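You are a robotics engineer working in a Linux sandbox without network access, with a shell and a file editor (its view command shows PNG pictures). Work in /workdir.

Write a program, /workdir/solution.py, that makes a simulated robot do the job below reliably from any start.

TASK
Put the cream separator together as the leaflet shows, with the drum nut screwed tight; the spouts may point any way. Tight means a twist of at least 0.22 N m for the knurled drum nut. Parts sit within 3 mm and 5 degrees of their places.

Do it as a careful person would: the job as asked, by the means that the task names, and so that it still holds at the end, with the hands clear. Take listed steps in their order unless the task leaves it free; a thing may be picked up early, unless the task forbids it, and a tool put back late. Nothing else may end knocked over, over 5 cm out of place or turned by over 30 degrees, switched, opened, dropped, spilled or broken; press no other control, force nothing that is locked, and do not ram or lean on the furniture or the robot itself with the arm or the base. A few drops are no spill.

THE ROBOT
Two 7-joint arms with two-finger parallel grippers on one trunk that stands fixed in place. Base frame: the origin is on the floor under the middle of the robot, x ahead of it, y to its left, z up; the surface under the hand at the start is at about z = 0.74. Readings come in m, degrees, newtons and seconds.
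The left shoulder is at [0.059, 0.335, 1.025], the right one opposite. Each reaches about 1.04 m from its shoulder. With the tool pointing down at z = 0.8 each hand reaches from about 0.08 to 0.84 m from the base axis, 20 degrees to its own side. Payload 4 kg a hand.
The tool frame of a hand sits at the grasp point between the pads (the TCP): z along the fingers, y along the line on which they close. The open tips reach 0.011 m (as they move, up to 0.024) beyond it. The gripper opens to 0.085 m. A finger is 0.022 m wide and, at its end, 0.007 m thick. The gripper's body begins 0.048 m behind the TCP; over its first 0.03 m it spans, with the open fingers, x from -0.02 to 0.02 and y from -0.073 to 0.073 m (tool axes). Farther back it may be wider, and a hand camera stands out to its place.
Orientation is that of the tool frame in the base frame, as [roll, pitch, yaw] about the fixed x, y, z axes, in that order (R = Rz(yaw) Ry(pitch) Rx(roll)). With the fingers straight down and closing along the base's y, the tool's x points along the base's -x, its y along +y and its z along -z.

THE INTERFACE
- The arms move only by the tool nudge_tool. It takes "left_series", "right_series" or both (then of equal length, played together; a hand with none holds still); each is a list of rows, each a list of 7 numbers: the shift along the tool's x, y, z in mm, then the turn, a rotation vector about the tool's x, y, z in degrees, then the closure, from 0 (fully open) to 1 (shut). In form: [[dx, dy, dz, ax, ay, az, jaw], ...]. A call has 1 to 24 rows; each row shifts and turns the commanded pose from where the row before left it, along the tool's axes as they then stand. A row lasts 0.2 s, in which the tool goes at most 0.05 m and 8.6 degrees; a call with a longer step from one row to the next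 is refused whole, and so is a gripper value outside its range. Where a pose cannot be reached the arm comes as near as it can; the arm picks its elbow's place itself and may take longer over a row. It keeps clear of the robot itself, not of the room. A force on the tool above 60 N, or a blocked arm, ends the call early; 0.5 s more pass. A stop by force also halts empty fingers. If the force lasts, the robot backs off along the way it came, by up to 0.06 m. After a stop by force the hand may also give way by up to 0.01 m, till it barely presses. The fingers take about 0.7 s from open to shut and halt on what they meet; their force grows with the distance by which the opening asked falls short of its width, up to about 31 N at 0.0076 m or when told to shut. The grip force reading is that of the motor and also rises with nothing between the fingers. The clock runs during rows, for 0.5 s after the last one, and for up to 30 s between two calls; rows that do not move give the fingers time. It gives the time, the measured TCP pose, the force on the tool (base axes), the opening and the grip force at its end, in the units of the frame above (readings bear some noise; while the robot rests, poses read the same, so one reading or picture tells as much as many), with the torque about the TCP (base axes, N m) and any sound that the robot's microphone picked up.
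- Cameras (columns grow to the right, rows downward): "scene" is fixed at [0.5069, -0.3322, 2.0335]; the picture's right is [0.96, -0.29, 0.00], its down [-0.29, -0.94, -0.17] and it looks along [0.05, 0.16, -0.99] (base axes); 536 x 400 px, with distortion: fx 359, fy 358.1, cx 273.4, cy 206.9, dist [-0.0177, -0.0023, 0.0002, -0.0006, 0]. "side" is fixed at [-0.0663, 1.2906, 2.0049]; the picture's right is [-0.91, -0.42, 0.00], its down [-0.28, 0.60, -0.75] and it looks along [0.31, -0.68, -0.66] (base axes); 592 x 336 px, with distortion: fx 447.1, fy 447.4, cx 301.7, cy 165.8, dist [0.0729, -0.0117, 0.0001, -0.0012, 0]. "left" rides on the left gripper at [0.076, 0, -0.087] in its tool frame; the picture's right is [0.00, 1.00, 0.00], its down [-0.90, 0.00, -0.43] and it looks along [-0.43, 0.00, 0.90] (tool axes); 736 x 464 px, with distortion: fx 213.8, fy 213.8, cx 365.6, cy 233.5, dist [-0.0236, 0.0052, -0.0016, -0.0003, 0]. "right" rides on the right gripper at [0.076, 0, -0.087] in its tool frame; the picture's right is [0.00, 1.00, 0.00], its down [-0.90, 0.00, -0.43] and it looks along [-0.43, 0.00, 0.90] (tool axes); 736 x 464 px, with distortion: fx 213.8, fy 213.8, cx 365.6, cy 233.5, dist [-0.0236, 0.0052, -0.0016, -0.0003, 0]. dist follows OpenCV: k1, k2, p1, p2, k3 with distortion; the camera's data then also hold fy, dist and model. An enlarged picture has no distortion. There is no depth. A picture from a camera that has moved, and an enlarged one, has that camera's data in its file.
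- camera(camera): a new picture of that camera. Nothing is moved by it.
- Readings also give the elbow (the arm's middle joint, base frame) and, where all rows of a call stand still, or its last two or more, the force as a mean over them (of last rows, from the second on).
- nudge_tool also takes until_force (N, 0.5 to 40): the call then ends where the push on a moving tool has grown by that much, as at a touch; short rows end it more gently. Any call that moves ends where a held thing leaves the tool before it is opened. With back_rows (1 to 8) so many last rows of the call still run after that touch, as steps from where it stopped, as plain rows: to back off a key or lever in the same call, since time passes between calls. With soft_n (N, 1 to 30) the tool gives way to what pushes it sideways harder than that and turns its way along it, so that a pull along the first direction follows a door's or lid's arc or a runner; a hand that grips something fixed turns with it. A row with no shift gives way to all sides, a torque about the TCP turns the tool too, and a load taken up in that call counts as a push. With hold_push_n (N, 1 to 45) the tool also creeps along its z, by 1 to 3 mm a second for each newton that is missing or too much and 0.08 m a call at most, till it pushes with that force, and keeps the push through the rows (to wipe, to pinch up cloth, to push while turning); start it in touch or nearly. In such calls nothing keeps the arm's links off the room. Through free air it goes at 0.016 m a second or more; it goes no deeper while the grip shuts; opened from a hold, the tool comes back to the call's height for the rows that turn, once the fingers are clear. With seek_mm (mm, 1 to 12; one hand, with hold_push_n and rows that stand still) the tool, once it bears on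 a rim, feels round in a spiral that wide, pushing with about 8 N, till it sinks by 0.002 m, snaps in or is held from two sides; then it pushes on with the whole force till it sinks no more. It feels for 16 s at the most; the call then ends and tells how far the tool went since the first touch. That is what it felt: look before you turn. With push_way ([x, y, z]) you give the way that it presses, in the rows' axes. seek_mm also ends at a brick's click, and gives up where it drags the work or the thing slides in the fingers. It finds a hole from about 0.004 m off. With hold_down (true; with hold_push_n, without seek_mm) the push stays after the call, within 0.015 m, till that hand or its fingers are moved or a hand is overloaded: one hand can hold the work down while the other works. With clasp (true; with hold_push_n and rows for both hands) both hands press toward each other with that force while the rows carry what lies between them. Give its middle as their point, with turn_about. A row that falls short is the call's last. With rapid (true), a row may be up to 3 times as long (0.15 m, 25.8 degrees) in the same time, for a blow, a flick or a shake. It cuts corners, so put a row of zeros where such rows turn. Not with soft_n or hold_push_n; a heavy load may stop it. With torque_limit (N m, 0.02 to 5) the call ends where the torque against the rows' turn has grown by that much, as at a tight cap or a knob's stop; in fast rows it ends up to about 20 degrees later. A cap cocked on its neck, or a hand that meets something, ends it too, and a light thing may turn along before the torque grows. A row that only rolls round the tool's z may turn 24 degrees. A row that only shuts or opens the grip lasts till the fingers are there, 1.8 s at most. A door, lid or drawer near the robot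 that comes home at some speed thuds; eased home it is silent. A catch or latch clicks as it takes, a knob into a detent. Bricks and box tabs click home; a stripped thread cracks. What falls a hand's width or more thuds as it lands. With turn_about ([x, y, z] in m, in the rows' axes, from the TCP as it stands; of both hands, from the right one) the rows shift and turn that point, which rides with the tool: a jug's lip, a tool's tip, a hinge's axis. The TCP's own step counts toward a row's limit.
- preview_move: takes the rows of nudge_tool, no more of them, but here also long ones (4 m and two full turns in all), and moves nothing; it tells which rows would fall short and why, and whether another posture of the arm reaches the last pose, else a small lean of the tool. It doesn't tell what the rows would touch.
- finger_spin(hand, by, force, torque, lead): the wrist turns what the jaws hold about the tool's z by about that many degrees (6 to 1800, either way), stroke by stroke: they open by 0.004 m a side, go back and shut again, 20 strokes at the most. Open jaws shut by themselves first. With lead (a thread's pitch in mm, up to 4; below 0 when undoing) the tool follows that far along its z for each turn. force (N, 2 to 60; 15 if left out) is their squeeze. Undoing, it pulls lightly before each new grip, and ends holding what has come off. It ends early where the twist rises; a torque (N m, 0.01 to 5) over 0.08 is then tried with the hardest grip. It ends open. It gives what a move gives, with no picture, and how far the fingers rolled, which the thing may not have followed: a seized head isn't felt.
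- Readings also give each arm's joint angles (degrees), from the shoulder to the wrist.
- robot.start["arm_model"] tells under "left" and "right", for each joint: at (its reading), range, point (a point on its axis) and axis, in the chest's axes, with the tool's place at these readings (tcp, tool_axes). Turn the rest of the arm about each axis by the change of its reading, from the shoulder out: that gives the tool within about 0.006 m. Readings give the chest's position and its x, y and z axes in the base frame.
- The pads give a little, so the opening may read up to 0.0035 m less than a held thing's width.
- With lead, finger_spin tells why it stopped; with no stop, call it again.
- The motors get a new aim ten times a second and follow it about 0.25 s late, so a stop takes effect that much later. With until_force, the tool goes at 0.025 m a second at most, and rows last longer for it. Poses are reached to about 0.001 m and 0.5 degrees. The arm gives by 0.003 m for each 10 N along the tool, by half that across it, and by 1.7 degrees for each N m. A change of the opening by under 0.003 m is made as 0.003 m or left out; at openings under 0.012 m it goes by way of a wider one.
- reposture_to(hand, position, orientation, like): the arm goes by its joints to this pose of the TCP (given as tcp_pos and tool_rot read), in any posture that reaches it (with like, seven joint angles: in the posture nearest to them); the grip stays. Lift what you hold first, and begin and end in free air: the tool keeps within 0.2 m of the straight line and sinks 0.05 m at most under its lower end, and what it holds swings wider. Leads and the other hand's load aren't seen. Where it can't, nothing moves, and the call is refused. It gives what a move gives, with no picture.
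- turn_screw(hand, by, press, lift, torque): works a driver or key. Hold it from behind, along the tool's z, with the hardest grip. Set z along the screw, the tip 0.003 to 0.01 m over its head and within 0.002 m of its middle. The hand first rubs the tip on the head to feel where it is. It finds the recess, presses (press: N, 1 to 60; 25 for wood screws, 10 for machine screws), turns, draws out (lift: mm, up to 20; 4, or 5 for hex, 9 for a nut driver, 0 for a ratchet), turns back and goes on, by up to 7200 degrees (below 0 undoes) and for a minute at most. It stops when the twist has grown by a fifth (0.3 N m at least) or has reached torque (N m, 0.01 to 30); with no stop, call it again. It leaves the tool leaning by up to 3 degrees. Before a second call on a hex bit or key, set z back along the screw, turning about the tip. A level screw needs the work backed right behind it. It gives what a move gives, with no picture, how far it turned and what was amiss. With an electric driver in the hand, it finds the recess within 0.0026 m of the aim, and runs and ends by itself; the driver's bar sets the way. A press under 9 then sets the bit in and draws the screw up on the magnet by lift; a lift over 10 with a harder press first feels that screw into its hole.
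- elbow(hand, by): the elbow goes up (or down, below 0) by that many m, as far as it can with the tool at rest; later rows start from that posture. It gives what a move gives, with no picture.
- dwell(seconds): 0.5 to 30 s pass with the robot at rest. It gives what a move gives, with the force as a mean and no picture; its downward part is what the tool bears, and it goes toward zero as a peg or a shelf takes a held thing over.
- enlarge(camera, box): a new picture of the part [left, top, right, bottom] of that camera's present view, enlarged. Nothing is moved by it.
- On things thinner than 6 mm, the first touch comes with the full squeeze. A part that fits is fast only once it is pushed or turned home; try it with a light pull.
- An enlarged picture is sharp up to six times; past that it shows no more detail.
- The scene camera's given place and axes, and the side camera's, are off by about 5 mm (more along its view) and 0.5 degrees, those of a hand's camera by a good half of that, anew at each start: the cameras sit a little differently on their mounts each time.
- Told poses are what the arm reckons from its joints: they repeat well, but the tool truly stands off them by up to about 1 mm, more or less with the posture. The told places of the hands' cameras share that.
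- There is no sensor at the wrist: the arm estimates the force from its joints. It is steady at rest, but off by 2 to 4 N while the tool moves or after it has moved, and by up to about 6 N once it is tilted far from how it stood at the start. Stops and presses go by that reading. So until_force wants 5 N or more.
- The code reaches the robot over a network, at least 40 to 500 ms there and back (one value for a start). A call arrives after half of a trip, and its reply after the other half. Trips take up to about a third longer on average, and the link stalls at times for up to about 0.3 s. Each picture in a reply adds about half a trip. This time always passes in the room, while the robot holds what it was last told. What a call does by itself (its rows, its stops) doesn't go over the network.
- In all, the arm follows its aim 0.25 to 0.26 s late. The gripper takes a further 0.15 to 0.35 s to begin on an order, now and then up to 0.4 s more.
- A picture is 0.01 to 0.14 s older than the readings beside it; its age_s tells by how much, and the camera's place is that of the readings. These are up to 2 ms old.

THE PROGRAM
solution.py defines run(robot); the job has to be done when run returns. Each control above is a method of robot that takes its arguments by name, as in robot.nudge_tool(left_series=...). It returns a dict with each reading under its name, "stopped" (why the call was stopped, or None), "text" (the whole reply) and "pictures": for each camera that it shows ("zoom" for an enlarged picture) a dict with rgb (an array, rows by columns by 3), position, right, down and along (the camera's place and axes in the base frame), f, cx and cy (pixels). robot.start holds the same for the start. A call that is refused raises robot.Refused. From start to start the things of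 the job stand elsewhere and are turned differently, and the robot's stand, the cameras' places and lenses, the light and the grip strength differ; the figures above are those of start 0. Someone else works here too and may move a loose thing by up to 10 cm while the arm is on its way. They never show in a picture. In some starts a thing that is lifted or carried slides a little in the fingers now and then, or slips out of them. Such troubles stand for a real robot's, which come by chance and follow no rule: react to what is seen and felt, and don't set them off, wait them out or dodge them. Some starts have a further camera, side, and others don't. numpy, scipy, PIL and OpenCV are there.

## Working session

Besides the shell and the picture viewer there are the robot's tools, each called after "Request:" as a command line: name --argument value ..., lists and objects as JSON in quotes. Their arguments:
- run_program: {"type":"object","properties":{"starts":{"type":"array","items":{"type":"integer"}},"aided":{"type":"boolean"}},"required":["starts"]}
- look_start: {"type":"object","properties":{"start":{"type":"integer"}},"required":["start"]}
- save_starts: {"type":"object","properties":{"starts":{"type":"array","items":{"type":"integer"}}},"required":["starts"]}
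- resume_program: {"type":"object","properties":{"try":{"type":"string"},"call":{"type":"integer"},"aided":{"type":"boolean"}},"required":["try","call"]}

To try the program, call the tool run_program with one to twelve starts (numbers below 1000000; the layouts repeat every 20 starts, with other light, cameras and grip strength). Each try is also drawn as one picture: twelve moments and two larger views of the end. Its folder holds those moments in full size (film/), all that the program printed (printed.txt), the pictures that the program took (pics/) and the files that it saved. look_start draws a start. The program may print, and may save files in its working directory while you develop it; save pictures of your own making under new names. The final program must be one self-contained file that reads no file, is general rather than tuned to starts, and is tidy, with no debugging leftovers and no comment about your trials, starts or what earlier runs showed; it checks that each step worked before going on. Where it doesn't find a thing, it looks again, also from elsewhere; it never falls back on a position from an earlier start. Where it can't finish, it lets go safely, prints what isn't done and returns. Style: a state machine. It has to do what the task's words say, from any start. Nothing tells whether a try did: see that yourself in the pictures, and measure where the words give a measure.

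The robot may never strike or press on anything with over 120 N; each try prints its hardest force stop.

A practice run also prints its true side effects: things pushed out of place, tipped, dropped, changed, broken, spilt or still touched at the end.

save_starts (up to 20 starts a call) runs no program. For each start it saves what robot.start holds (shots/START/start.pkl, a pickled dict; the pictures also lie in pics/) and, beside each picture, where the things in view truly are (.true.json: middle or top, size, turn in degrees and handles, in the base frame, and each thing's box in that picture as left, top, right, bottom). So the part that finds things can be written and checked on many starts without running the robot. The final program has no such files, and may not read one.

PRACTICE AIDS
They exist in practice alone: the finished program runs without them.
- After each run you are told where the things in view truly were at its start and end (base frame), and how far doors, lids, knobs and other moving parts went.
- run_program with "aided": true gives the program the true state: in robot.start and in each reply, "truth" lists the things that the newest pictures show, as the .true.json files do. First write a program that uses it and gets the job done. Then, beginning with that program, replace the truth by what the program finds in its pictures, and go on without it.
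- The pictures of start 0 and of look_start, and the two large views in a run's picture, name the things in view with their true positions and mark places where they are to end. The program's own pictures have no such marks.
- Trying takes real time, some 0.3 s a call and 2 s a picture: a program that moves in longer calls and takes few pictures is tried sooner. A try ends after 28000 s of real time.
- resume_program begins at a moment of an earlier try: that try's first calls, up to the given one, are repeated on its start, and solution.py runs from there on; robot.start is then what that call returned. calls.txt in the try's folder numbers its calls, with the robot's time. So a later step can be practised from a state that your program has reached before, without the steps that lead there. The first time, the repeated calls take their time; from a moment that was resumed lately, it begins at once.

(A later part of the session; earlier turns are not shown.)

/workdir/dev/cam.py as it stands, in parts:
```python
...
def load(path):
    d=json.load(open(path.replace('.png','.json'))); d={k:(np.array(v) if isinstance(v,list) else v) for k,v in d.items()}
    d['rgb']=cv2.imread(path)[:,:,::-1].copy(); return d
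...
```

```bash
cd /workdir && cat src/35_find.py; cat dev/hooks.py dev/build.py dev/v.sh dev/ed.py
```

```text
FIELD = np.array([[0.15, -0.85], [1.15, 0.65]])
# Lowest and highest tint of each paint, counted from that of the table's wood.
PAINTS = {"red": ((0.5, -9), (9, 9)), "orange": ((0.25, -9), (0.95, 0.1)),
          "yellow": ((-0.35, -9), (0.25, -0.2)), "brass": ((-0.4, -9), (0.6, -0.07)),
          "wood": ((-0.2, -0.2), (0.2, 0.25)), "grey": ((-0.65, 0.15), (0.0, 0.9)),
          "blue": ((-9, 0.7), (-0.55, 9))}


class Plan:
    """A view redrawn as a map of the plane at a height; rows run along x and columns along y."""
    CELL = 1.5 * MM

    def __init__(self, view, height=TABLE):
        self.view, self.height, self.eye = view, height, view.camera()[0]
        rays = view.rays(np.array([[0, 0], [1, 0], [0, 1], [1, 1]]) * view.rgb.shape[1::-1])
        ends = self.eye[:2] + rays[:, :2] * (self.eye[2] - height) / np.maximum(-rays[:, 2:], 0.3)
        self.corner = np.maximum(ends.min(axis=0), FIELD[0] - 0.1)
        size = np.maximum((np.minimum(ends.max(axis=0), FIELD[1] + 0.1) - self.corner) / self.CELL, 9)
        pixels = view.project(self.point(np.indices(size.astype(int)).transpose(1, 2, 0)))
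        self.rgb = cv2.remap(view.rgb, np.float32(pixels), None, cv2.INTER_LINEAR,
                             borderMode=cv2.BORDER_REPLICATE)
        self.open = sample(view.open, pixels)[..., 0]
        self.field = edge_field(self.rgb)[1] * self.open[..., None]

    def point(self, cells):
        flat = self.corner + cells * self.CELL
        return np.concatenate([flat, np.full_like(flat[..., :1], self.height)], axis=-1)

    def peaks(self, score, least, apart):
        size = int(apart / self.CELL) | 1
        top = (score >= cv2.dilate(score, np.ones((size, size), np.uint8))) & (score > least)
        cells = np.argwhere(top)
        return cells[np.argsort(-score[top])]

    def round_things(self, shape, rise, most):
        """Likely places of a shape that stands `rise` over the plane."""
        score = np.zeros(self.open.shape, np.float32)
        nadir = (self.eye[:2] - self.corner) / self.CELL
        for radius, height in shape.circles:
            scale = 1 / (1 - (rise + height) / (self.eye[2] - self.height))
            cells = radius * scale / self.CELL
            row, column = np.indices((2 * int(cells + 3) + 1,) * 2) - int(cells + 3)
            band = np.exp(-(np.hypot(row, column) - cells) ** 2 / 1.5)
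            kernel = doubled(unit(np.dstack([column, row]))) * (band / band.sum())[..., None]
            match = sum(cv2.filter2D(self.field[..., k], -1, kernel[..., k],
                                     borderType=cv2.BORDER_CONSTANT) for k in range(2))
            warp = np.c_[np.eye(2) * scale, nadir[::-1] * (1 - scale)]
            score += cv2.warpAffine(cv2.dilate(match, np.ones((3, 3), np.uint8)), warp,
                                    match.shape[::-1], flags=cv2.INTER_LINEAR | cv2.WARP_INVERSE_MAP)
        score = cv2.GaussianBlur(score / len(shape.circles), (0, 0), 1.0)
        return [self.point(cell) + rise * UP for cell in self.peaks(score, 0.17, 0.03)[:most]]

    def stencil(self, image, inside, outside, headings, least):
        """Scores, places and headings at which an image is high inside a pattern and low outside."""
        half = int(abs(np.vstack([inside, outside])).max() * 1.45 / self.CELL) + 2
        image, scores = np.float32(np.where(self.open, image, 0.5)), []
        for heading in headings:
            kernel = np.zeros((2 * half + 1,) * 2, np.float32)
            for points, weight in ((inside, 1.0), (outside, -1.0)):
                cells = np.round(points @ turn(heading * UP)[:2, :2].T / self.CELL).astype(int) + half
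                np.add.at(kernel, tuple(cells.T), weight / len(points))
            scores.append(cv2.filter2D(image, -1, kernel) * self.open)
        best, which = np.max(scores, axis=0), np.argmax(scores, axis=0)
        return [(best[tuple(cell)], self.point(cell), headings[which[tuple(cell)]])
                for cell in self.peaks(best, least, 0.1)[:3]]


def patch(x0, x1, y0, y1):
    """Points all over a rectangle that is given in mm."""
    return np.mgrid[x0:x1 + 0.1:1.5, y0:y1 + 0.1:1.5].reshape(2, -1).T * MM


def tint(rgb):
    """Redness and blueness of colours, whatever their brightness."""
    light = np.log(np.float32(rgb) + 8)
    return light[..., ::2] - light[..., 1:2]


def off_paint(view, thing):
    """How far a thing's colour in a view is from its paint; a glaring face tells less."""
    radius, height, name = thing.shape.paint
    points = thing.to_base(ring(radius * MM, height * MM, 24)[0] if thing.tilt < 45 else thing.shape.probe)
    points = points[view.shows(points, [thing])]
    if len(points) < 4:
        return 1.0
    colour = view.colour(points)
    shade = tint(colour) - view.arm.wood
    return np.linalg.norm(shade - np.clip(shade, *PAINTS[name])) * (0.3 if colour.max() > 250 else 1)


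def merit(sighting):
    return sighting.count * (sighting.support - 0.6)


def sight_round_things(plan, shape, rises, others=()):
    """All sightings in a plan of an upright shape that stands at one of some heights."""
    sightings = []
    for rise in rises:
        for place in plan.round_things(shape, rise, 12 if shape is DISC else 3):
            if np.all((place[:2] > FIELD[0]) & (place[:2] < FIELD[1])):
                seen = Sighting(plan.view, [Thing(shape, place)], others, spread(1.5, 1.5, 2))
                whole = len(shape.edges(seen.thing.to_own(plan.eye))[0])
                seen.support -= off_paint(plan.view, seen.thing)
                if seen.support > 0.68 and seen.count > 0.4 * whole:
                    seen.height = place[2]
                    sightings.append(seen)
    return sightings


def aspects(shape):
    """The ways a shape can look from above: its axes, and points and directions of its edges."""
    turns, edges = [], []
    for tilt in range(0, 181, 18):
        own = Thing(shape, -shape.height / 2 * turn([0, tilt, 0])[:, 2], turn([0, tilt, 0]))
        points, directions = shape.edges(own.to_own(0.3 * UP))
        shown = np.flatnonzero(~hidden(own.to_base(points), 0.3 * UP, [own]))
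        shown = shown[np.linspace(0, len(shown) - 1, 64).astype(int)]
        for spin in np.linspace(0, 360, int(24 * np.sin(np.radians(tilt))) + 1, endpoint=False):
            turns.append(turn(spin * UP) @ own.axes)
            edges.append([points[shown] - shape.height / 2 * UP, directions[shown]] @ turns[-1].T)
    return np.array(turns), *np.swapaxes(edges, 0, 1)


def likely_poses(view, shape, terrain):
    """Poses, however turned, in which a shape on the terrain best fits a view's edges; best first.

    The picture is searched tile by tile, since a shape looks nearly the same all over a tile.
    """
    tile, margin, eye = 24, 100, view.camera()[0]
    stride = max(2.5 * MM * view.focal / (eye[2] - TABLE), 2.5)
    angles = np.arange(8) * np.pi / 4
    matches = np.maximum(view.field @ np.float32([np.cos(angles), np.sin(angles)]), 0) ** 2
    matches = cv2.GaussianBlur(cv2.dilate(matches, np.ones((int(stride) | 1,) * 2, np.uint8)), (0, 0), stride / 2)
    cells = (np.array(view.open.shape) / stride).astype(int)
    matches = np.pad(matches[np.ix_(*[np.int32(np.arange(n) * stride) for n in cells])].transpose(2, 0, 1),
                     ((0, 0), (margin, margin), (margin, margin)))
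    windows = np.lib.stride_tricks.sliding_window_view(matches, (tile, tile), axis=(1, 2))
    turns, points, directions = aspects(shape)
    found = []
    for row, column, rise in product(*[range(0, n, tile) for n in cells], (0, 0.035, 0.075, 0.12, 0.17)):
        pixel = (np.array([column, row]) + tile / 2) * stride
        ray = view.rays(pixel)
        frame = swing(UP, -ray)
        upward = (frame @ turns)[:, 2, 2:]
        heights = TABLE + rise + (shape.outline[:, 0] * np.sqrt(1.0001 - upward ** 2)
                                  - (shape.outline[:, 1] - shape.height / 2) * upward).max(axis=1)
        middles = eye + ray * ((eye[2] - heights) / max(-ray[2], 0.2))[:, None]
        if eye[2] - heights.max() < 0.07 or terrain.lack(middles[:1], 50, 0) + heights[0] < TABLE + rise - 0.02:
            continue
        starts = middles[:, None] + points @ frame.T
        normals = doubled(view.normals(starts, starts + 0.2 * MM * directions @ frame.T))
        bins = np.int32(np.round(np.arctan2(normals[..., 1], normals[..., 0]) * 4 / np.pi)) % 8
        corners = np.int32(np.round(view.project(starts)[..., ::-1] / stride)) + margin - tile // 2
        corners = np.clip(corners, 0, np.array(windows.shape[1:3]) - 1)
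        scores = windows[bins, corners[..., 0], corners[..., 1]].mean(axis=1).reshape(len(turns), -1)
        for number in np.argsort(-scores.max(axis=1))[:5]:
            ray = view.rays((np.array([column, row]) + divmod(scores[number].argmax(), tile)[::-1]) * stride)
            middle = eye + ray * (eye[2] - heights[number]) / max(-ray[2], 0.2)
            axes = swing(UP, -ray) @ turns[number]
            found.append((scores[number].max(), Thing(shape, middle - shape.height / 2 * axes[:, 2], axes)))
    return [thing for _, thing in sorted(found, key=lambda pair: -pair[0])]


def at_rest(thing, eye):
    """The thing on the table in the nearest of its resting poses, on the same line of sight."""
    tilt = min(thing.shape.resting_tilts(), key=lambda tilt: abs(tilt - thing.tilt))
    axis = turn(heading_of(thing.axes[:, 2]) * UP) @ turn([0, tilt, 0]) @ UP
    thing, ray = thing.turned(swing(thing.axes[:, 2], axis)), thing.middle - eye
    return Thing(thing.shape, thing.place + ray * (TABLE - thing.lowest) / ray[2], thing.axes)


def sight_resting(view, thing, others, doubt):
    """A sighting of a thing that rests on a level top."""
    lying = thing.shape is TAP or 1 < thing.tilt < 179
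    return Sighting(view, [thing], others, spread(doubt, doubt, 0.5, about_z=doubt * lying), thing.middle)


def sight_anyhow(view, shape, others, terrain):
    """Sightings of a shape that may lie in any way among known things; best first."""
    others = [thing for thing in others if len(thing.shape.circles)]
    view, eye, sightings = view.without(others), view.camera()[0], []
    for thing in likely_poses(view, shape, terrain)[:40]:
        frame = swing(UP, unit(eye - thing.middle))
        near = [other for other in others if apart(other, thing) < 0.2]
        rough = Sighting(view, [thing], near, spread(2, 2, 12, 8, 8, 6), thing.middle, frame)
        if rough.support < 0.4:
            continue
        propped = Sighting(view, rough.things, near, spread(1, 1, 5, 3, 3, 2), rough.thing.middle, frame)
        propped.support -= 0.06
        for seen in (propped, sight_resting(view, at_rest(rough.thing, eye), near, 2)):
            points = seen.thing.to_base(shape.probe)
            beneath = terrain.lack(points * [1, 1, 0], 6, 0)
            if seen is propped:
                possible = beneath > TABLE + 4 * MM and terrain.lack(points, 6, 0) > -0.015
            else:
                possible = not any(other.shape.holds(other.to_own(points)).mean() > 0.02 for other in near)
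            seen.support -= off_paint(view, seen.thing) / 2
            if possible and seen.support > 0.55 and seen.count > 25 and seen.thing.lowest > TABLE - 0.01:
                sightings.append(seen)
    return sorted(sightings, key=merit, reverse=True)


def right_way_round(view, thing):
    """Settles which face of a nut or a float is up: the nut's bore is chamfered at its foot."""
    facing = unit(thing.to_own(view.camera()[0]) - thing.shape.height / 2 * UP)[2]
    if thing.shape is NUT and abs(facing) > 0.55:
        rings = np.array([ring(radius * MM, NUT.height * (facing > 0), 24)[0] for radius in (9.2, 11.5)])
        inner, outer = np.log(np.float32(sample(view.rgb, view.project(thing.to_base(rings)))).sum(-1) + 20)
        wrong = (np.median(abs(inner - outer)) > 0.25) == (facing > 0)
    else:
        wrong = thing.shape is FLOAT and thing.tilt > 90
    return thing.flipped() if wrong else thing


def lying_tap(middle, heading):
    """The tap on the table, where it rests on collar and head; `heading` is from head to tip."""
    along = unit(-level(heading) - 0.055 * UP)
    across = unit(np.cross(along, UP))
    place = np.array([*middle[:2], TABLE + 9.6 * MM]) - TAP_MIDDLE * along
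    return Thing(TAP, place, np.stack([np.cross(across, along), across, along], axis=1))


def sight_taps(view, others=()):
    """All sightings of the lying tap, a dark T on a lighter ground."""
    plan, sightings = Plan(view, TABLE + 10 * MM), []
    light = np.float32(plan.rgb.max(axis=-1))
    dark = np.clip(1.6 - 2 * light / (np.median(light[plan.open > 0]) + 1), 0, 1)
    inside = np.vstack([patch(-59, -45, -19, 19), patch(-43, 58, -3, 3), patch(40, 56, -6, 6)])
    outside = np.vstack([patch(-33, 30, 12, 18), patch(-33, 30, -18, -12), patch(-72, -69, -19, 19)])
    for score, middle, heading in plan.stencil(dark, inside, outside, np.arange(0, 360, 8), 0.5):
        seen = Sighting(view, [lying_tap(middle, heading)], others, spread(2, 2, about_z=3), middle)
        seen.support = (seen.support + 2 * score) / 3 + 0.05
        if seen.support > 0.72 and seen.count > 45:
            sightings.append(seen)
    return sightings


def with_nozzle_found(view, thing):
    """A spout turned so that its nozzle lies on the strip that is least like wood."""
    tip = thing.shape.boxes[0, 1, 0] / MM
    inside = patch(70, tip - 4, -8, 8)
    outside = np.vstack([patch(74, tip, 21, 24), patch(74, tip, -24, -21)])
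    turns = thing.axes @ turn(np.arange(0, 360, 3)[:, None] * UP)

    def unlike_wood(flat):
        points = thing.place + np.c_[flat, np.full(len(flat), 0.014)] @ turns.transpose(0, 2, 1)
        pixels = view.project(points)
        unlike = np.linalg.norm(tint(sample(view.rgb, pixels)) - view.arm.wood, axis=-1)
        return np.where(sample(view.open, pixels)[..., 0], np.minimum(unlike, 0.4), 0.15).mean(axis=1)

    score = unlike_wood(inside) - unlike_wood(outside)
    return Thing(thing.shape, thing.place, turns[score.argmax()]), score.max()


def wood_tint(plans):
    """The commonest warm tint in some plans."""
    tints = np.vstack([tint(plan.rgb[plan.open > 0][::5]) for plan in plans])
    counts, reds, blues = np.histogram2d(*tints.T, bins=45, range=[[0, 0.9], [-1.2, -0.3]])
    red, blue = np.unravel_index(cv2.GaussianBlur(counts, (0, 0), 1.5).argmax(), counts.shape)
    return np.array([reds[red], blues[blue]]) + 0.01


def sight_leaflet(view):
    """The leaflet, found by the pale strip along its foot; None if the view doesn't show it."""
    plan = Plan(view)
    pale = np.clip((tint(plan.rgb) - view.arm.wood) @ [-0.5, 1.0] / 0.45, 0, 1)
    ends = np.vstack([patch(2, 14, 222, 280), patch(2, 14, -280, -222)])
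    outside = np.vstack([patch(-14, -3, -205, 205), ends, ends, ends])
    for _, place, heading in plan.stencil(pale, patch(2, 14, -205, 205), outside,
                                          np.arange(-30, 31, 2), 0.62):
        return Thing(LEAFLET, place, turn(heading * UP) @ turn([0, 30, 0]))
    return None


def drying_board(cones):
    """The board with its three by three pegs, from the cones that are on it."""
    places = np.array([cone.place for cone in cones]) * [1, 1, 0]
    gaps = (places[:, None] - places).reshape(-1, 3)
    gaps = gaps[abs(np.linalg.norm(gaps, axis=1) - PEG_PITCH) < 0.005]
    axes = turn(heading_of(level(4 * heading_of(gaps)).sum(axis=0)) / 4 * UP)
    return [Thing(PEG, place + TABLE * UP, axes) for place in places]


def sort_out(sightings):
    """Groups the sightings by thing, best first, and drops those whose room a better one takes."""
    groups, kept = [], []
    for seen in sorted(sightings, key=merit, reverse=True):
        for group in groups:
            if group[0].thing.shape is seen.thing.shape and apart(group[0].thing, seen.thing) < 0.015:
                group.append(seen)
                break
        else:
            groups.append([seen])
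    for group in sorted(groups, key=lambda group: -sum(map(merit, group))):
        thing, rivals = group[0].thing, [other[0].thing for other in kept]
        if sum(rival.shape is thing.shape for rival in rivals) < max(ORDER.count(thing.shape), 1) and all(
                apart(thing, rival) > 0.7 * (thing.shape.radius + rival.shape.radius) for rival in rivals):
            kept.append(group)
    return kept


def calibrate(arm, groups):
    """Finds how a hand camera sits, from groups of sightings of one resting thing each."""
    groups = [[s for s in group if s.view.arm is arm] for group in groups]
    groups = [group for group in groups if group]
    views = list({id(s.view): s.view for group in groups for s in group}.values())
    doubt = np.r_[spread(3, 3, 3, 0.3, 0.3, 0.3), np.tile([0.5 * MM], 3 * len(views)),
                  np.tile([0.02, 0.02, 0.5 * MM], len(groups))]
    normal, right = np.eye(len(doubt)), np.zeros(len(doubt))
    for number, group in enumerate(groups):
        for seen in group:
            points = seen.points + [*group[0].thing.place[:2], seen.height]

            def misses(change):
                pixels = seen.view.project(points + change[6:], change[:6])
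                return seen.targets - (pixels * seen.normals).sum(-1)

            now = misses(np.zeros(9))
            slopes = np.array([(now - misses(step)) / 1e-4 for step in np.eye(9) * 1e-4])
            own = np.r_[0:6, 6 + 3 * views.index(seen.view) + np.arange(3),
                        6 + 3 * (len(views) + number) + np.arange(3)]
            slopes = np.vstack([slopes, slopes[6:]]) * doubt[own, None]
            normal[np.ix_(own, own)] += slopes @ slopes.T
            right[own] += slopes @ now
    arm.mount = (np.linalg.solve(normal, right) * doubt)[:6]


# ======== development hooks ========
import pickle, time, traceback, base64
np.set_printoptions(precision=2, suppress=True, linewidth=200)
_F = open("out.txt", "w"); _J = {}; _LOG = []; _N = [0]
def note(*a):
    j = _J.get("job")
    print("%6.1f #%d" % (j.readings["t"] if j else 0, _J.get("calls", 0)), *a, file=_F); _F.flush()
_print = print
class _Spy:
    def __init__(s, r): s.r = r; s.start = r.start; s.Refused = r.Refused
    def __getattr__(s, n):
        f = getattr(s.r, n)
        def g(**k):
            try: out = f(**k)
            except s.r.Refused as e:
                note("   REFUSED", n, e); raise
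            _J["calls"] = _J.get("calls", 0) + 1
            if n not in ("enlarge", "camera", "dwell"):
                h = k.get("hand") or ("left" if "left_series" in k else "right")
                rows = k.get(h + "_series", [])
                snd = [l for l in out["text"].split("\n") if "sound" in l.lower() or "heard" in l.lower()]
                print("%6.1f #%d     . %s %s n=%d %s p=%s f=%s tq=%s w=%.1f j=%s %s %s" % (out["t"], _J["calls"], n, h[0], len(rows), {a: b for a, b in k.items() if "series" not in a and a not in ("hand", "position", "orientation")} or "",
                      np.array(out[h + "_tcp_pos"]) * 1000, np.array(out[h + "_wrist_force"]), np.array(out[h + "_torque"]), out[h + "_grip_width"] * 1000,
                      np.round(out[h + "_joint angles"]).astype(int), out["stopped"] or "", snd or ""), file=_F)
                if n in ("finger_spin",): print(out["text"][-500:], file=_F)
            return out
        return g
def _pack(t): return (t.shape.name, t.place.copy(), t.axes.copy())
_SH = {s.name: s for s in [*ORDER, STAND, PEG, LEAFLET]}
_SH["rack"] = PEG
def _unpack(p): return Thing(_SH[p[0]], p[1], p[2])
_look = Arm.look
def _look2(self, points=None):
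    v = _look(self, points); _N[0] += 1; v.number = _J["calls"]; _J["view"] = v; v.drawn = None
    _LOG.append(dict(call=v.number, side=self.side, told=(v.told_place, v.told_axes, v.focal, v.centre), mount=self.mount.copy(), tool=(self.place, self.axes, self.width), seen=[]))
    v.log = _LOG[-1]
    return v
Arm.look = _look2
_init = Sighting.__init__
def _init2(self, view, things, others, doubt, pivot=None, frame=np.eye(3)):
    _init(self, view, things, others, doubt, pivot, frame)
    if _J.get("state") in ("SURVEY", "SEARCH") or "fingers" in [t.shape.name for t in things] or _J.get("quiet"): return
    view.log["seen"].append(dict(state=_J.get("state"), before=[_pack(t) for t in things], after=[_pack(t) for t in self.things], others=[_pack(t) for t in others if t.shape.name in _SH], support=self.support, doubt=doubt, pivot=pivot, frame=frame))
    note("   see", things[-1].shape.name, len(things), "sup %.2f n %d" % (self.support, self.count), self.total * [1e3, 1e3, 1e3, 1, 1, 1])
Sighting.__init__ = _init2
def _snap(j):
    return dict(stack=[_pack(t) for t in j.stack], loose=[_pack(t) for t in j.loose], fixed=[_pack(t) for t in j.fixed], walls=j.walls, calls=_J.get("calls", 0),
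                arms=[(a.mount, a.wood, a.opening, a.load and _pack(a.load)) for a in j.arms], part=j.part and _pack(j.part), part_index=j.loose.index(j.part) if j.part in j.loose else None,
                move=j.move and (j.arms.index(j.move.arm), _pack(j.move.load), j.move.put, j.move.spot and _pack(j.move.spot), j.move.grip.__dict__, j.move.onward and (_pack(j.move.onward.load), j.move.onward.grip.__dict__)), lost=(j.lost_at, j.stack_lost, j.setbacks),
                start={k: j.robot.start[k] for k in ("arm_model", "chest position")}, lens=[{k: a.lens[k] for k in ("f", "cx", "cy")} for a in j.arms])
_SNAPS = []
def _wrap(name):
    f = getattr(Job, name.lower())
    def g(self):
        _J["state"] = name; _SNAPS.append((name, _snap(self)))
        extra = ""
        if name == "TAKE":
            m = self.move; m.take = holding(self.part, m.load)[1]
            extra = "%s at %s tilt %.0f %s cost %.2f lean %.0f take %.0f w%.0f h%.0f " % (self.part.shape.name, self.part.place * 1000, self.part.tilt, m.arm.side, m.cost, np.degrees(np.arcsin(m.take[2, 0])), wrap(tool_heading(m.take)), m.grip.width * 1e3, m.grip.height * 1e3) + ("put %.0f" % wrap(tool_heading(m.put)) if m.put is not None else "RESCUE") + (" spot %s" % (m.spot.place * 1000) if m.spot else "")
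        if name in ("LAY", "HAND_OVER"):
            m = self.move; extra = "%s cost %.1f spot %s tool z %s" % (m.arm.side, m.cost, m.spot.place * 1000, holding(m.spot, m.load)[1][:, 2])
        note("==", name, len(self.stack), extra)
        if name == "RECOVER":
            note("TROUBLE", self.setbacks, self.trouble); _J.setdefault("troubles", []).append("#%d %s" % (_J["calls"], self.trouble.replace("arm did not get where it was sent: stopped in", "")[:70]))
        if STOP and STOP(self, name): return State.END
        t = time.process_time(); out = f(self)
        if name in ("SURVEY", "SEARCH"):
            note("missing", [s.name for s in self.missing()], "cpu %.1f" % (time.process_time() - t))
            note("; ".join("%s %s%s" % (t.shape.name, np.round(t.place * 1000).astype(int), " t%.0f" % t.tilt if t.tilt > 0.1 else "") for t in (self.things() if name == "SURVEY" else self.loose[-1:]) if t.shape is not PEG))
        elif time.process_time() - t > 4: note("cpu %.0f" % (time.process_time() - t))
        return out
    setattr(Job, name.lower(), g)
STOP = None; RESUME = None
#EXTRA
for _s in State:
    if _s is not State.END: _wrap(_s.name)
def run(robot):
    state = State.SURVEY
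    if RESUME:
        name, d = pickle.loads(base64.b64decode(RESUME)); state = State[name]; _J["calls"] = d["calls"]
        start = dict(robot.start); start.update(d["start"])
        if "left_tcp_pos" not in start: start.update(robot.dwell(seconds=0.5)); _J["calls"] += 1
        start["pictures"] = {h: dict(l, rgb=np.zeros((464, 736, 3), np.uint8)) for h, l in zip(HANDS, d["lens"])}
        spy = _Spy(robot); spy.start = start; j = Job(spy)
        j.stack, j.loose, j.fixed = ([_unpack(p) for p in d[k]] for k in ("stack", "loose", "fixed")); j.walls = d["walls"]
        for a, (m, w, o, l) in zip(j.arms, d["arms"]): a.mount, a.wood, a.opening, a.load = m, w, o, l and _unpack(l)
        j.part = j.loose[d["part_index"]] if d["part_index"] is not None else d["part"] and _unpack(d["part"])
        if d["move"] and len(d["move"]) > 4:
            m = d["move"]; g = Grip(1, 1, 1, 1); g.__dict__.update(m[4])
            j.move = Move(0, j.arms[m[0]], g if m[2] is None else GRIPS[_SH[m[1][0]]], _unpack(m[1]), m[2], m[3] and _unpack(m[3]))
            if len(m) > 5 and m[5]:
                g = Grip(1, 1, 1, 1); g.__dict__.update(m[5][1]); j.move.onward = Move(0, j.arms[1 - m[0]], g, _unpack(m[5][0]))
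        if "lost" in d: j.lost_at, j.stack_lost, j.setbacks = d["lost"]
        elif name == "SEARCH": j.lost_at = np.array([*j.move.arm.place[:2], TABLE])
        pegs = [t for t in j.fixed if t.shape is PEG]; j.fixed = [t for t in j.fixed if t not in pegs] + drying_board(pegs)
    else:
        j = Job(_Spy(robot))
    _J["job"] = j
    try: j.run(state)
    except Exception: note(traceback.format_exc()); _print("CRASH")
    pickle.dump(dict(views=_LOG, snaps=_SNAPS), open("log.pkl", "wb"))
    _print("stack", len(j.stack), _J.get("troubles", ""))
"""build.py [final] [resume=RUNDIR:CALL] [stop=EXPR] [extra=FILE]"""
import sys,glob,pickle,base64
src=''.join(open(f).read() for f in sorted(glob.glob('/workdir/src/[0-8]*.py')))
opt=dict(a.split('=',1) if '=' in a else (a,1) for a in sys.argv[1:])
if 'final' not in opt:
    h=open('/workdir/dev/hooks.py').read(); ex=''
    if 'stop' in opt: ex+='STOP = lambda j, name: %s\n'%opt['stop']
    if 'resume' in opt:
        d,c=opt['resume'].split(':'); S=pickle.load(open(d+'/log.pkl','rb'))['snaps']
        sn=[s for s in S if s[1]['calls']==int(c)][0]; print('resume in',sn[0],len(sn[1]['stack']))
        ex+='RESUME = %r\n'%base64.b64encode(pickle.dumps(sn))
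    if 'extra' in opt: ex+=open(opt['extra']).read()
    src+=h.replace('#EXTRA',ex)
compile(src,'solution.py','exec'); open('/workdir/solution.py','w').write(src); print(len(src.split('\n')),'lines')
#!/bin/bash
# v.sh RUN [from [to]] : compact log
awk -v a="${2:-0}" -v b="${3:-99999}" '{n=$2; sub("#","",n); if ($2 !~ /^#/ || (n+0>=a && n+0<=b)) print}' /workdir/runs/$1/out.txt | sed "s/nudge_tool //; s/stopped in row \([0-9]*\) (.*hand): the force on the tool changed.*/TOUCH\1/; s/{'until_force': \([0-9]*\).0}/U\1/; s/  */ /g; s/\[ /[/g; s/ \]/]/g; s/ tq=\[[^]]*\]//" | cut -c1-260
s=path=None
def edit(p):
    global s,path
    if path: save()
    path='/workdir/'+p; s=open(path).read()
def sub(a,b,new):
    global s
    i=s.index(a); j=s.index(b,i) if b else len(s); s=s[:i]+new+s[j:]
def rep(a,b):
    global s
    assert a in s,a
    s=s.replace(a,b)
def save(): open(path,'w').write(s)
```

```bash
cd /workdir && ls runs | tail -30 && python3 dev/build.py resume=runs/023_start60:70 "stop=len(j.stack)>2"
```

```text
019_start48
019_start49
020_start51
020_start52
020_start53
020_start54
020_start55
020_start56
020_start57
020_start58
020_start59
021_start10
022_start10
023_start60
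023_start61
023_start62
023_start63
023_start64
023_start65
023_start66
023_start67
023_start68
023_start69
023_start70
023_start71
024_start67
025_start67
026_start67
027_start66
028_start66
resume in SEARCH 2
2233 lines
```

Request:
resume_program --try "023_start60" --call 70

```text
start 60: the program ran to its end; ended at 242 s after 49 calls; force stops 0; side effects: none; picture: runs/029_start60/film.png
truly, at the start (base frame, m): separator motor base middle [0.581, -0.125, 0.796], turned -93.0 degrees; drum base middle [0.384, 0.034, 0.787], turned -67.0 degrees; brass distributor middle [0.514, 0.076, 0.768], turned 81.0 degrees; cone disc middle [0.375, 0.357, 0.771], turned -76.0 degrees; cone disc middle [0.396, 0.272, 0.771], turned -76.0 degrees; cone disc middle [0.417, 0.186, 0.771], turned -76.0 degrees; cone disc middle [0.461, 0.378, 0.771], turned -76.0 degrees; cone disc middle [0.481, 0.292, 0.771], turned -76.0 degrees; cone disc middle [0.502, 0.207, 0.771], turned -76.0 degrees; cone disc middle [0.546, 0.399, 0.771], turned -76.0 degrees; cone disc middle [0.567, 0.313, 0.771], turned -76.0 degrees; blue parting cone middle [0.588, 0.228, 0.776], turned -76.0 degrees; drum hood middle [0.37, -0.082, 0.774], turned -92.0 degrees; white skim spout middle [0.408, -0.544, 0.756], turned -18.0 degrees; yellow cream spout middle [0.643, -0.301, 0.756], turned 93.0 degrees; float chamber middle [0.613, -0.483, 0.774], turned -90.0 degrees
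truly, at the end (base frame, m): separator motor base middle [0.581, -0.125, 0.796], turned -93.0 degrees; drum base middle [0.581, -0.126, 0.876], turned -91.0 degrees; brass distributor middle [0.581, -0.125, 0.869], turned -173.0 degrees; cone disc middle [0.375, 0.357, 0.771], turned -76.0 degrees; cone disc middle [0.396, 0.272, 0.771], turned -76.0 degrees; cone disc middle [0.417, 0.186, 0.771], turned -76.0 degrees; cone disc middle [0.461, 0.378, 0.771], turned -76.0 degrees; cone disc middle [0.481, 0.292, 0.771], turned -76.0 degrees; cone disc middle [0.502, 0.207, 0.771], turned -76.0 degrees; cone disc middle [0.546, 0.399, 0.771], turned -76.0 degrees; cone disc middle [0.567, 0.313, 0.771], turned -76.0 degrees; blue parting cone middle [0.588, 0.228, 0.776], turned -76.0 degrees; drum hood middle [0.37, -0.082, 0.774], turned -92.0 degrees; white skim spout middle [0.408, -0.544, 0.756], turned -18.0 degrees; yellow cream spout middle [0.643, -0.301, 0.756], turned 93.0 degrees; float chamber middle [0.613, -0.483, 0.774], turned -90.0 degrees
stack 3
```

```bash
cd /workdir && dev/v.sh 029_start60
```

```text
 139.6 #70 == SEARCH 2 
 141.7 #71 . r n=7 p=[471.9 11.3 983.] f=[-0.1 0.8 -2.8] w=32.8 j=[28 35 -21 72 12 75 -48] 
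 149.0 #73 . r n=11 p=[418.2 35.1 889.5] f=[1. 0. -3.] w=32.8 j=[43 36 -4 86 3 58 -118] 
 149.0 #74 missing [] cpu 7.7
 149.0 #74 distributor [466 -18 767] t106
 149.0 #74 == CHOOSE 2 
 149.0 #74 == TAKE 2 distributor at [465.92 -17.66 766.77] tilt 106 right cost 6.13 lean 2 take 43 w23 h28 RESCUE
 160.6 #75 . r n=24 p=[433.9 -28.9 830.8] f=[-0.3 1.6 -0.7] w=42.8 j=[20 41 -29 96 22 49 -34] 
 162.1 #76 . r n=5 p=[445.1 -36.4 831.5] f=[-1.8 0.8 -1.4] w=42.8 j=[15 42 -34 97 27 48 -16] 
 162.1 #77 see distributor 1 sup 0.67 n 89 [0.5 0.73 0.73 -0.07 -0.76 0.]
 165.2 #78 . r n=6 U8 p=[445. -37.8 784.1] f=[-0.2 0.6 -1.7] w=42.8 j=[17 47 -30 98 30 44 -18] 
 165.2 #79 see distributor 1 sup 0.66 n 77 [0.13 -0.36 -0.15 -0.11 0.26 0.]
 166.7 #80 . r n=3 U8 p=[445.1 -36.9 774.2] f=[0.5 -0.2 -1.3] w=42.8 j=[18 47 -29 99 30 41 -19] 
 166.7 #81 see distributor 1 sup 0.69 n 74 [-0.77 0.06 -0.33 0.31 -0.36 0.]
 168.7 #82 . r n=1 p=[445. -37. 774.3] f=[0.2 0.8 -0.9] w=24.1 j=[18 47 -29 99 30 41 -19] 
 168.7 #82 == LIFT 2 
 170.0 #83 . r n=4 p=[446.1 -36.5 786.] f=[-1.1 0.1 -5.4] w=24.1 j=[16 47 -31 98 31 43 -19] 
 170.0 #83 == SET_DOWN 2 
 170.0 #84 see distributor 1 sup 0.70 n 68 [2.69 -0.07 0.19 -0.21 1.26 -0.77]
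 170.0 #84 see distributor 1 sup 0.70 n 67 [2.66 -0.07 0.25 -0.36 1.26 -0.76]
 170.0 #84 see distributor 1 sup 0.70 n 68 [2.67 -0.06 0.25 -0.14 1.28 -0.86]
 170.0 #84 == HAND_OVER 2 right cost 1.3 spot [453.8 65.67 863.37] tool z [-0.44 0.68 -0.59]
 177.7 #85 . r n=24 p=[451. 64.3 862.9] f=[-1.3 -0.3 -4.1] w=24.1 j=[9 55 -24 80 -30 62 -94] 
 178.8 #86 . r n=3 p=[466.7 81.6 885.8] f=[-1. 1.7 -3.6] w=24.1 j=[8 57 -25 76 -36 65 -104] 
 184.6 #87 . l n=24 p=[394.9 231.3 972.8] f=[2. 0.8 5.1] w=43.1 j=[-3 31 30 115 -54 90 -76] 
 186.9 #88 . l n=9 p=[459. 206.2 927.2] f=[0.3 1.6 4.7] w=43.1 j=[-2 45 30 114 -70 94 -102] 
 186.9 #89 see distributor 1 sup 0.91 n 86 [0.39 1.47 1.63 0.37 -1.11 0.]
 189.9 #90 . l n=6 U8 p=[461.5 153.3 904.9] f=[1.4 -0.4 4.6] w=43.1 j=[3 46 27 116 -77 88 -102] 
 189.9 #91 see distributor 1 sup 0.94 n 88 [-0.44 -0.07 -0.35 -0.12 -0.07 0.]
 191.9 #92 . l n=4 U8 p=[462.5 125.9 892.2] f=[3.2 0.1 4.5] w=43.1 j=[7 47 26 117 -81 86 -101] 
 191.9 #93 see distributor 1 sup 0.94 n 88 [0.94 -0.32 -0.57 0.35 0.06 0.]
 192.8 #94 . l n=1 U8 p=[462.4 126.1 892.3] f=[2.4 -0.5 3.1] w=43.1 j=[7 48 26 117 -80 87 -101] 
 194.2 #95 . l n=1 p=[462.6 126.2 892.1] f=[2.1 -0.1 3.7] w=23.5 j=[7 48 26 117 -80 87 -101] 
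 195.5 #96 . r n=1 p=[466.5 81.7 886.3] f=[-1.2 -0.7 -0.8] w=42.8 j=[8 57 -25 76 -36 65 -104] 
 197.9 #97 . r n=9 p=[506.1 20.7 939.5] f=[-0.1 2. -2.5] w=42.8 j=[2 54 -23 69 -34 77 -106] 
 197.9 #97 == SET_DOWN 2 
 197.9 #98 see distributor 1 sup 0.87 n 88 [0.07 -0.37 -0.44 -0.1 -0.19 0.11]
 197.9 #98 == LAY 2 left cost 1.3 spot [530. 40. 740.] tool z [-0.22 0.13 -0.97]
 205.0 #99 . r n=24 p=[328.2 -498.7 1131.1] f=[-1.2 2.1 -1.1] w=42.8 j=[-50 1 -19 90 1 89 2] 
 210.4 #100 . l n=24 p=[347. 69.9 848.] f=[0.3 -2.1 0.4] w=23.5 j=[26 47 12 94 -37 80 -39] 
 214.4 #101 . l n=17 p=[533.3 37.3 820.8] f=[1.3 -0.1 1.2] w=23.5 j=[34 57 7 58 -6 80 2] 
 214.4 #102 see distributor 1 sup 0.87 n 88 [-0.18 0.02 0.24 0.01 0.32 0.23]
 217.0 #103 . l n=9 U8 p=[533.4 38.6 807.2] f=[-1. 0.7 3.3] w=23.5 j=[34 58 7 59 -6 78 2] 
 218.3 #104 . l n=1 p=[533.4 38.2 804.9] f=[0. -1.1 2.4] w=43.1 j=[34 58 7 59 -6 78 2] 
 219.3 #105 . l n=2 p=[533.4 38.1 840.8] f=[0.5 -0.3 -0.2] w=43.1 j=[34 56 7 58 -5 82 2] 
 219.3 #105 == CHOOSE 2 
 219.3 #105 == TAKE 2 distributor at [530. 40. 740.] tilt 0 left cost 1.45 lean 10 take -40 w23 h38 put -40
 221.8 #106 . l n=9 p=[528. 41.5 833.8] f=[2.4 0.6 2.1] w=43.1 j=[32 39 2 94 -5 37 13] 
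 221.8 #107 see distributor 1 sup 0.81 n 93 [-0.99 1.22 0.28 0. 0. 0.]
 224.8 #108 . l n=5 U8 p=[527.1 42. 786.4] f=[3.3 0.4 2.4] w=43.1 j=[32 44 1 96 -5 31 14] 
 224.8 #109 see distributor 1 sup 0.83 n 86 [0.15 -0.39 0.16 0. 0. 0.]
 226.8 #110 . l n=1 p=[527.2 42. 786.7] f=[3.1 0.2 2.5] w=24.1 j=[32 44 2 96 -5 31 14] 
 226.8 #110 == LIFT 2 
 228.1 #111 . l n=4 p=[527.6 42.1 798.8] f=[2.5 -0.3 0.8] w=24.1 j=[32 42 2 95 -5 33 14] 
 228.1 #111 == CARRY 2 
 232.0 #112 . l n=16 p=[579.4 -123.1 984.8] f=[1.2 2. 0.8] w=24.1 j=[43 50 5 42 -4 79 0] 
 232.0 #112 == FIT 2 
 232.0 #113 see distributor 1 sup 0.90 n 54 [0.45 0.09 -0.71 0.05 -0.44 0.01]
 232.0 #113 see drum base 2 sup 0.96 n 148 [-0.04 -1.27 -0.65 0. 0. 0.]
 233.4 #114 . l n=3 U8 p=[579.3 -123.8 973.9] f=[3.3 -0.2 0.9] w=24.1 j=[43 49 5 44 -4 76 0] 
 233.4 #115 see distributor 1 sup 0.95 n 57 [-0.03 0.02 0.04 -0.03 0. -0.01]
 233.4 #115 see drum base 2 sup 0.93 n 140 [0.26 -0.19 -0.34 0. 0. 0.]
 239.4 #116 . l n=14 U8 p=[579.3 -123.8 887.8] f=[1.8 0. 3.6] w=24.1 j=[43 52 4 55 -4 63 1] TOUCH14
 240.5 #117 . l n=1 p=[579.2 -123.8 887.7] f=[1.7 0. 3.6] w=33.3 j=[43 52 4 55 -4 63 1] 
 240.5 #117 == CHECK 2 
 241.5 #118 . l n=2 p=[578.7 -123.5 923.1] f=[1.4 -0.3 -0.1] w=33.3 j=[43 50 4 51 -3 68 0] 
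 241.5 #119 see drum base 2 sup 0.91 n 188 [-0.07 0.2 -0.99 0. 0. 0.]
 241.5 #119 see distributor 1 sup 0.83 n 82 [-0.16 0.54 -1.58 0.18 0.02 0.]
 241.5 #119 == CHOOSE 3 
```

View /workdir/runs/029_start60/film.png

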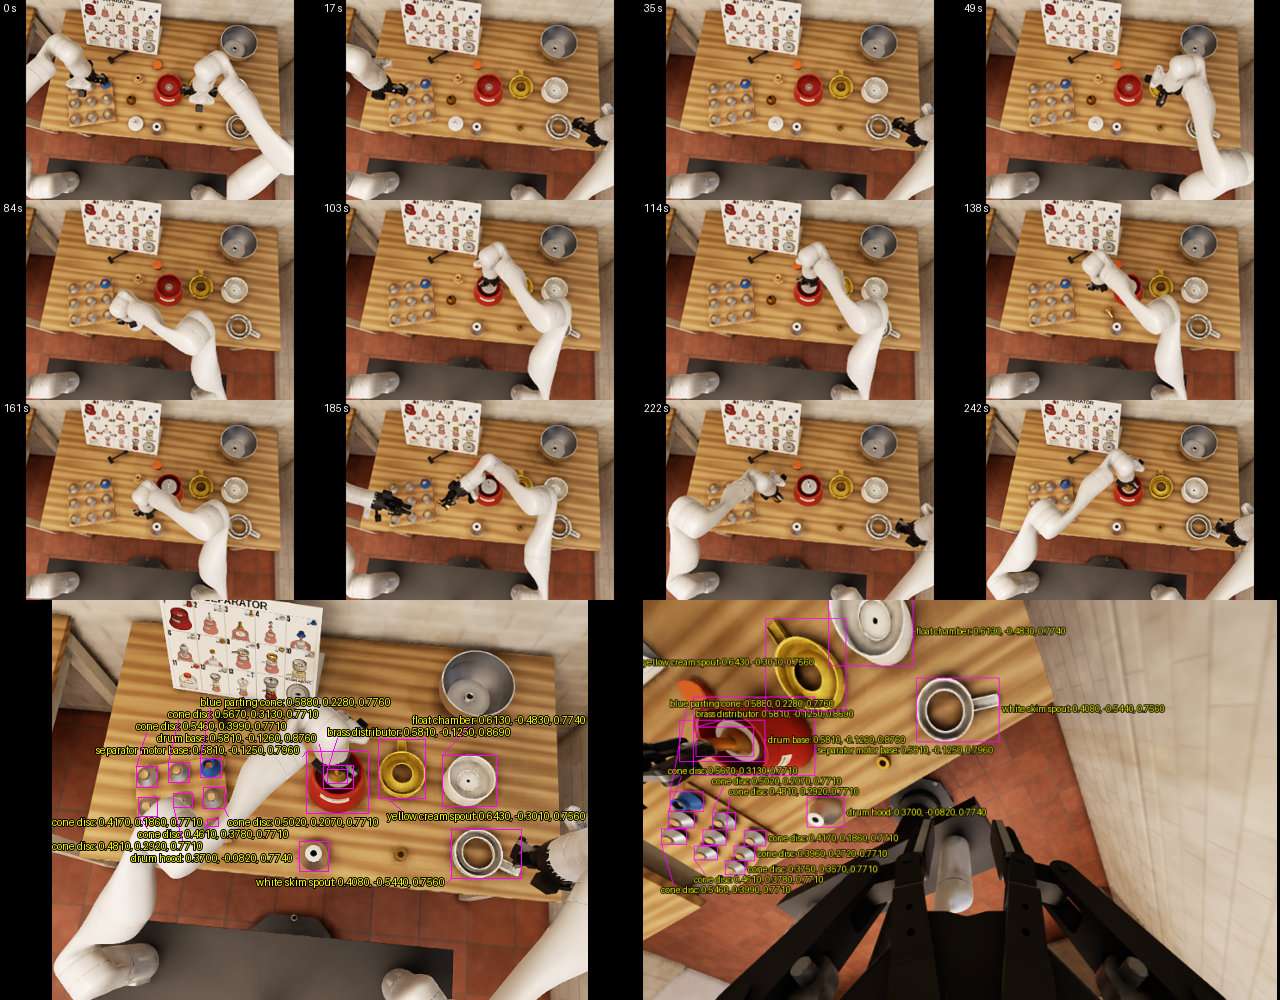

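```bash
cd /workdir && python3 - <<'E'
import pickle
for r in ['023_start62','023_start67']:
    S=pickle.load(open(f'runs/{r}/log.pkl','rb'))['snaps']
    print(r,[(s[0],s[1]['calls'],len(s[1]['stack'])) for s in S if s[0] in('RECOVER','SEARCH')])
E
python3 dev/build.py resume=runs/023_start62:225 "stop=len(j.stack)>13"
```

```text
023_start62 [('RECOVER', 222, 13), ('SEARCH', 225, 13), ('RECOVER', 229, 13), ('SEARCH', 231, 13), ('RECOVER', 235, 13)]
023_start67 [('RECOVER', 33, 1), ('SEARCH', 36, 1), ('RECOVER', 119, 6), ('SEARCH', 122, 6), ('RECOVER', 127, 6), ('SEARCH', 129, 6), ('RECOVER', 133, 6)]
resume in SEARCH 13
2233 lines
```

Request:
resume_program --try "023_start62" --call 225

```text
start 62: the program ran to its end; ended at 779 s after 122 calls; force stops 0; side effects: none; picture: runs/030_start62/film.png
truly, at the start (base frame, m): separator motor base middle [0.58, -0.15, 0.796], turned -90.0 degrees; drum base middle [0.377, -0.012, 0.787], turned -94.0 degrees; brass distributor middle [0.407, -0.098, 0.768], turned -92.0 degrees; cone disc middle [0.436, 0.281, 0.771], turned -61.0 degrees; cone disc middle [0.479, 0.204, 0.771], turned -61.0 degrees; cone disc middle [0.522, 0.127, 0.771], turned -61.0 degrees; cone disc middle [0.513, 0.323, 0.771], turned -61.0 degrees; cone disc middle [0.556, 0.247, 0.771], turned -61.0 degrees; cone disc middle [0.599, 0.17, 0.771], turned -61.0 degrees; cone disc middle [0.59, 0.366, 0.771], turned -61.0 degrees; cone disc middle [0.633, 0.289, 0.771], turned -61.0 degrees; blue parting cone middle [0.675, 0.212, 0.776], turned -61.0 degrees; drum hood middle [0.39, -0.225, 0.774], turned 105.0 degrees; white skim spout middle [0.399, -0.388, 0.756], turned 175.0 degrees; yellow cream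 spout middle [0.596, -0.33, 0.756], turned 91.0 degrees; float chamber middle [0.602, -0.482, 0.774], turned -95.0 degrees
truly, at the end (base frame, m): separator motor base middle [0.58, -0.15, 0.796], turned -90.0 degrees; drum base middle [0.58, -0.15, 0.876], turned -92.0 degrees; brass distributor middle [0.58, -0.15, 0.869], turned -89.0 degrees; cone disc middle [0.58, -0.15, 0.871], turned -65.0 degrees; cone disc middle [0.581, -0.15, 0.86], turned -68.0 degrees; cone disc middle [0.581, -0.15, 0.852], turned -62.0 degrees; cone disc middle [0.58, -0.15, 0.875], turned -63.0 degrees; cone disc middle [0.581, -0.15, 0.864], turned -59.0 degrees; cone disc middle [0.58, -0.151, 0.856], turned -74.0 degrees; cone disc middle [0.581, -0.15, 0.879], turned -61.0 degrees; cone disc middle [0.58, -0.15, 0.867], turned -72.0 degrees; blue parting cone middle [0.581, -0.15, 0.888], turned -76.0 degrees; drum hood middle [0.581, -0.15, 0.875], turned 105.0 degrees; white skim spout middle [0.399, -0.388, 0.756], turned 175.0 degrees; yellow cream spout middle [0.596, -0.33, 0.756], turned 91.0 degrees; float chamber middle [0.602, -0.482, 0.774], turned -95.0 degrees
Not put together: drum nut, skim spout, cream spout, float chamber, float, bowl, tap. Last trouble: the drum nut is not where it was.
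stack 13 ['#232 the drum nut is not where it was', '#241 the drum nut is not where it was', '#249 the drum nut is not where it was', '#257 the drum nut is not where it was', '#265 the drum nut is not where it was', '#273 the drum nut is not where it was', '#281 the drum nut is not where it was', '#289 the drum nut is not where it was', '#297 the drum nut is not where it was', '#305 the drum nut is not where it was', '#313 the drum nut is not where it was', '#321 the drum nut is not where it was', '#329 the drum nut is not where it was', '#338 the drum nut is not where it was']
```

```bash
cd /workdir && dev/v.sh 030_start62 0 250; cat dev/show2.py; SC=1 COLS=2 python3 dev/show2.py 030_62:229 030_62:232 030_62:232r 030_62:241
```

```text
 464.5 #225 == SEARCH 13 
 466.8 #226 . r n=7 p=[423.6 -117.7 982.3] f=[0.2 2.4 -0.7] w=44.0 j=[23 19 -10 96 4 66 -34] 
 473.8 #228 . r n=11 p=[381.9 -145.7 867.9] f=[0.8 1.8 0.5] w=44.0 j=[11 25 -24 115 15 43 26] 
 473.8 #229 missing [] cpu 7.2
 473.8 #229 drum nut [407 -74 756] t180
 473.8 #229 == CHOOSE 13 
 473.8 #229 == TAKE 13 drum nut at [406.68 -74.11 755.67] tilt 180 left cost 6.00 lean 0 take -52 w34 h8 RESCUE
 483.5 #230 . r n=17 p=[332.3 -500.1 1131.3] f=[0.5 1.6 0.4] w=44.0 j=[-27 1 6 90 0 89 2] 
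 490.0 #231 . l n=22 p=[407. -73.4 798.1] f=[0.4 -0.2 -0.4] w=51.3 j=[55 46 10 87 -9 48 10] 
 490.0 #232 see drum nut 1 sup 0.51 n 64 [-0. 0.5 -0.35 -1.09 0.54 0.]
 490.0 #232 == RECOVER 13 
 490.0 #232 TROUBLE 1 the drum nut is not where it was
 492.2 #233 . l n=1 p=[406.9 -74.1 797.9] f=[0.2 -0.9 0.] w=51.3 j=[55 46 10 87 -9 48 10] 
 493.7 #234 . l n=4 p=[407.5 -74.1 828.] f=[0.8 0.1 -0.4] w=51.3 j=[55 43 10 86 -8 52 9] 
 493.7 #234 == SEARCH 13 
 496.9 #235 . l n=11 p=[330.6 -74.3 991.1] f=[0. -0.6 -0.6] w=51.3 j=[72 28 26 83 -12 73 -45] 
 503.6 #237 . l n=11 p=[375.3 -143.5 868.5] f=[-0.1 -1.7 -0.7] w=51.3 j=[76 48 38 75 -30 67 -101] 
 503.6 #238 missing [] cpu 6.6
 503.6 #238 drum nut [407 -74 756] t180
 503.6 #238 == CHOOSE 13 
 503.6 #238 == TAKE 13 drum nut at [407.29 -74.41 755.69] tilt 180 left cost 6.00 lean -0 take -50 w34 h8 RESCUE
 514.4 #239 . l n=24 p=[403.3 -81.9 803.6] f=[-0.8 -1.1 -0.6] w=51.3 j=[56 46 10 86 -9 49 -6] 
 515.7 #240 . l n=3 p=[407. -74.6 795.2] f=[-1.1 -1.2 -1.] w=51.3 j=[53 46 6 87 -6 48 5] 
 515.7 #241 see drum nut 1 sup 0.50 n 62 [0.17 0.31 -0.42 -0.08 1.61 0.]
 515.7 #241 == RECOVER 13 
 515.7 #241 TROUBLE 2 the drum nut is not where it was
 517.0 #242 . l n=1 p=[407. -75.1 795.7] f=[-0.7 -1.2 -1.1] w=51.3 j=[53 46 6 87 -6 48 5] 
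 518.5 #243 . l n=4 p=[407.3 -75.1 825.6] f=[0.6 0.2 0.] w=51.3 j=[53 43 6 86 -5 51 5] 
 518.5 #243 == SEARCH 13 
 522.8 #244 . l n=17 p=[381.2 -145.4 990.9] f=[1.4 -0.3 -0.7] w=51.3 j=[74 42 39 62 -25 84 -110] 
 529.1 #246 . l n=11 p=[330.8 -75.1 869.] f=[-0.4 -0.5 0.3] w=51.3 j=[69 35 21 94 -15 54 -43] 
 529.1 #247 missing [] cpu 5.5
 529.1 #247 drum nut [407 -75 756] t180
 529.1 #247 == CHOOSE 13 
 529.1 #247 == TAKE 13 drum nut at [407.42 -74.56 755.95] tilt 180 left cost 6.00 lean -0 take -51 w34 h8 RESCUE
 536.4 #248 . l n=9 p=[407.8 -75.3 796.9] f=[0.9 -0.6 -1.3] w=51.3 j=[52 46 5 87 -5 48 6] 
 536.4 #249 see drum nut 1 sup 0.49 n 61 [-0.2 0.11 -0.28 0. 0. 0.]
 536.4 #249 == RECOVER 13 
 536.4 #249 TROUBLE 3 the drum nut is not where it was
 537.7 #250 . l n=1 p=[407.7 -75.1 796.7] f=[0.9 -0.7 -1.3] w=51.3 j=[52 46 5 87 -5 48 6] 
"""show2.py RUN:call[r] ... : pictures of several runs, scaled"""
exec(open('/workdir/dev/show.py').read())
ims=[]; sc=float(os.environ.get('SC',0.75)); cols=int(os.environ.get('COLS',3))
for a in sys.argv[1:]:
    run,c=a.split(':'); run=glob.glob('/workdir/runs/'+run.replace('_','_start'))[0]; raw=c.endswith('r'); L,v=get(run,int(c.rstrip('r'))); im=paint(v,[])
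    if not raw:
        for k,s in enumerate(L['seen']): paint(v,[unpack(p) for p in s['after']],[unpack(p) for p in s['others']],im,[(0,255,0),(0,0,255),(255,0,255),(0,255,255)][k%4])
    im=cv2.resize(im,(int(736*sc),int(464*sc)),interpolation=cv2.INTER_AREA); cv2.putText(im,a,(5,20),0,0.6,(0,0,255),2); ims.append(im)
while len(ims)>cols and len(ims)%cols: ims.append(ims[0]*0)
cv2.imwrite('/workdir/dev/o.png',np.vstack([np.hstack(ims[i:i+cols]) for i in range(0,len(ims),cols)]))
```

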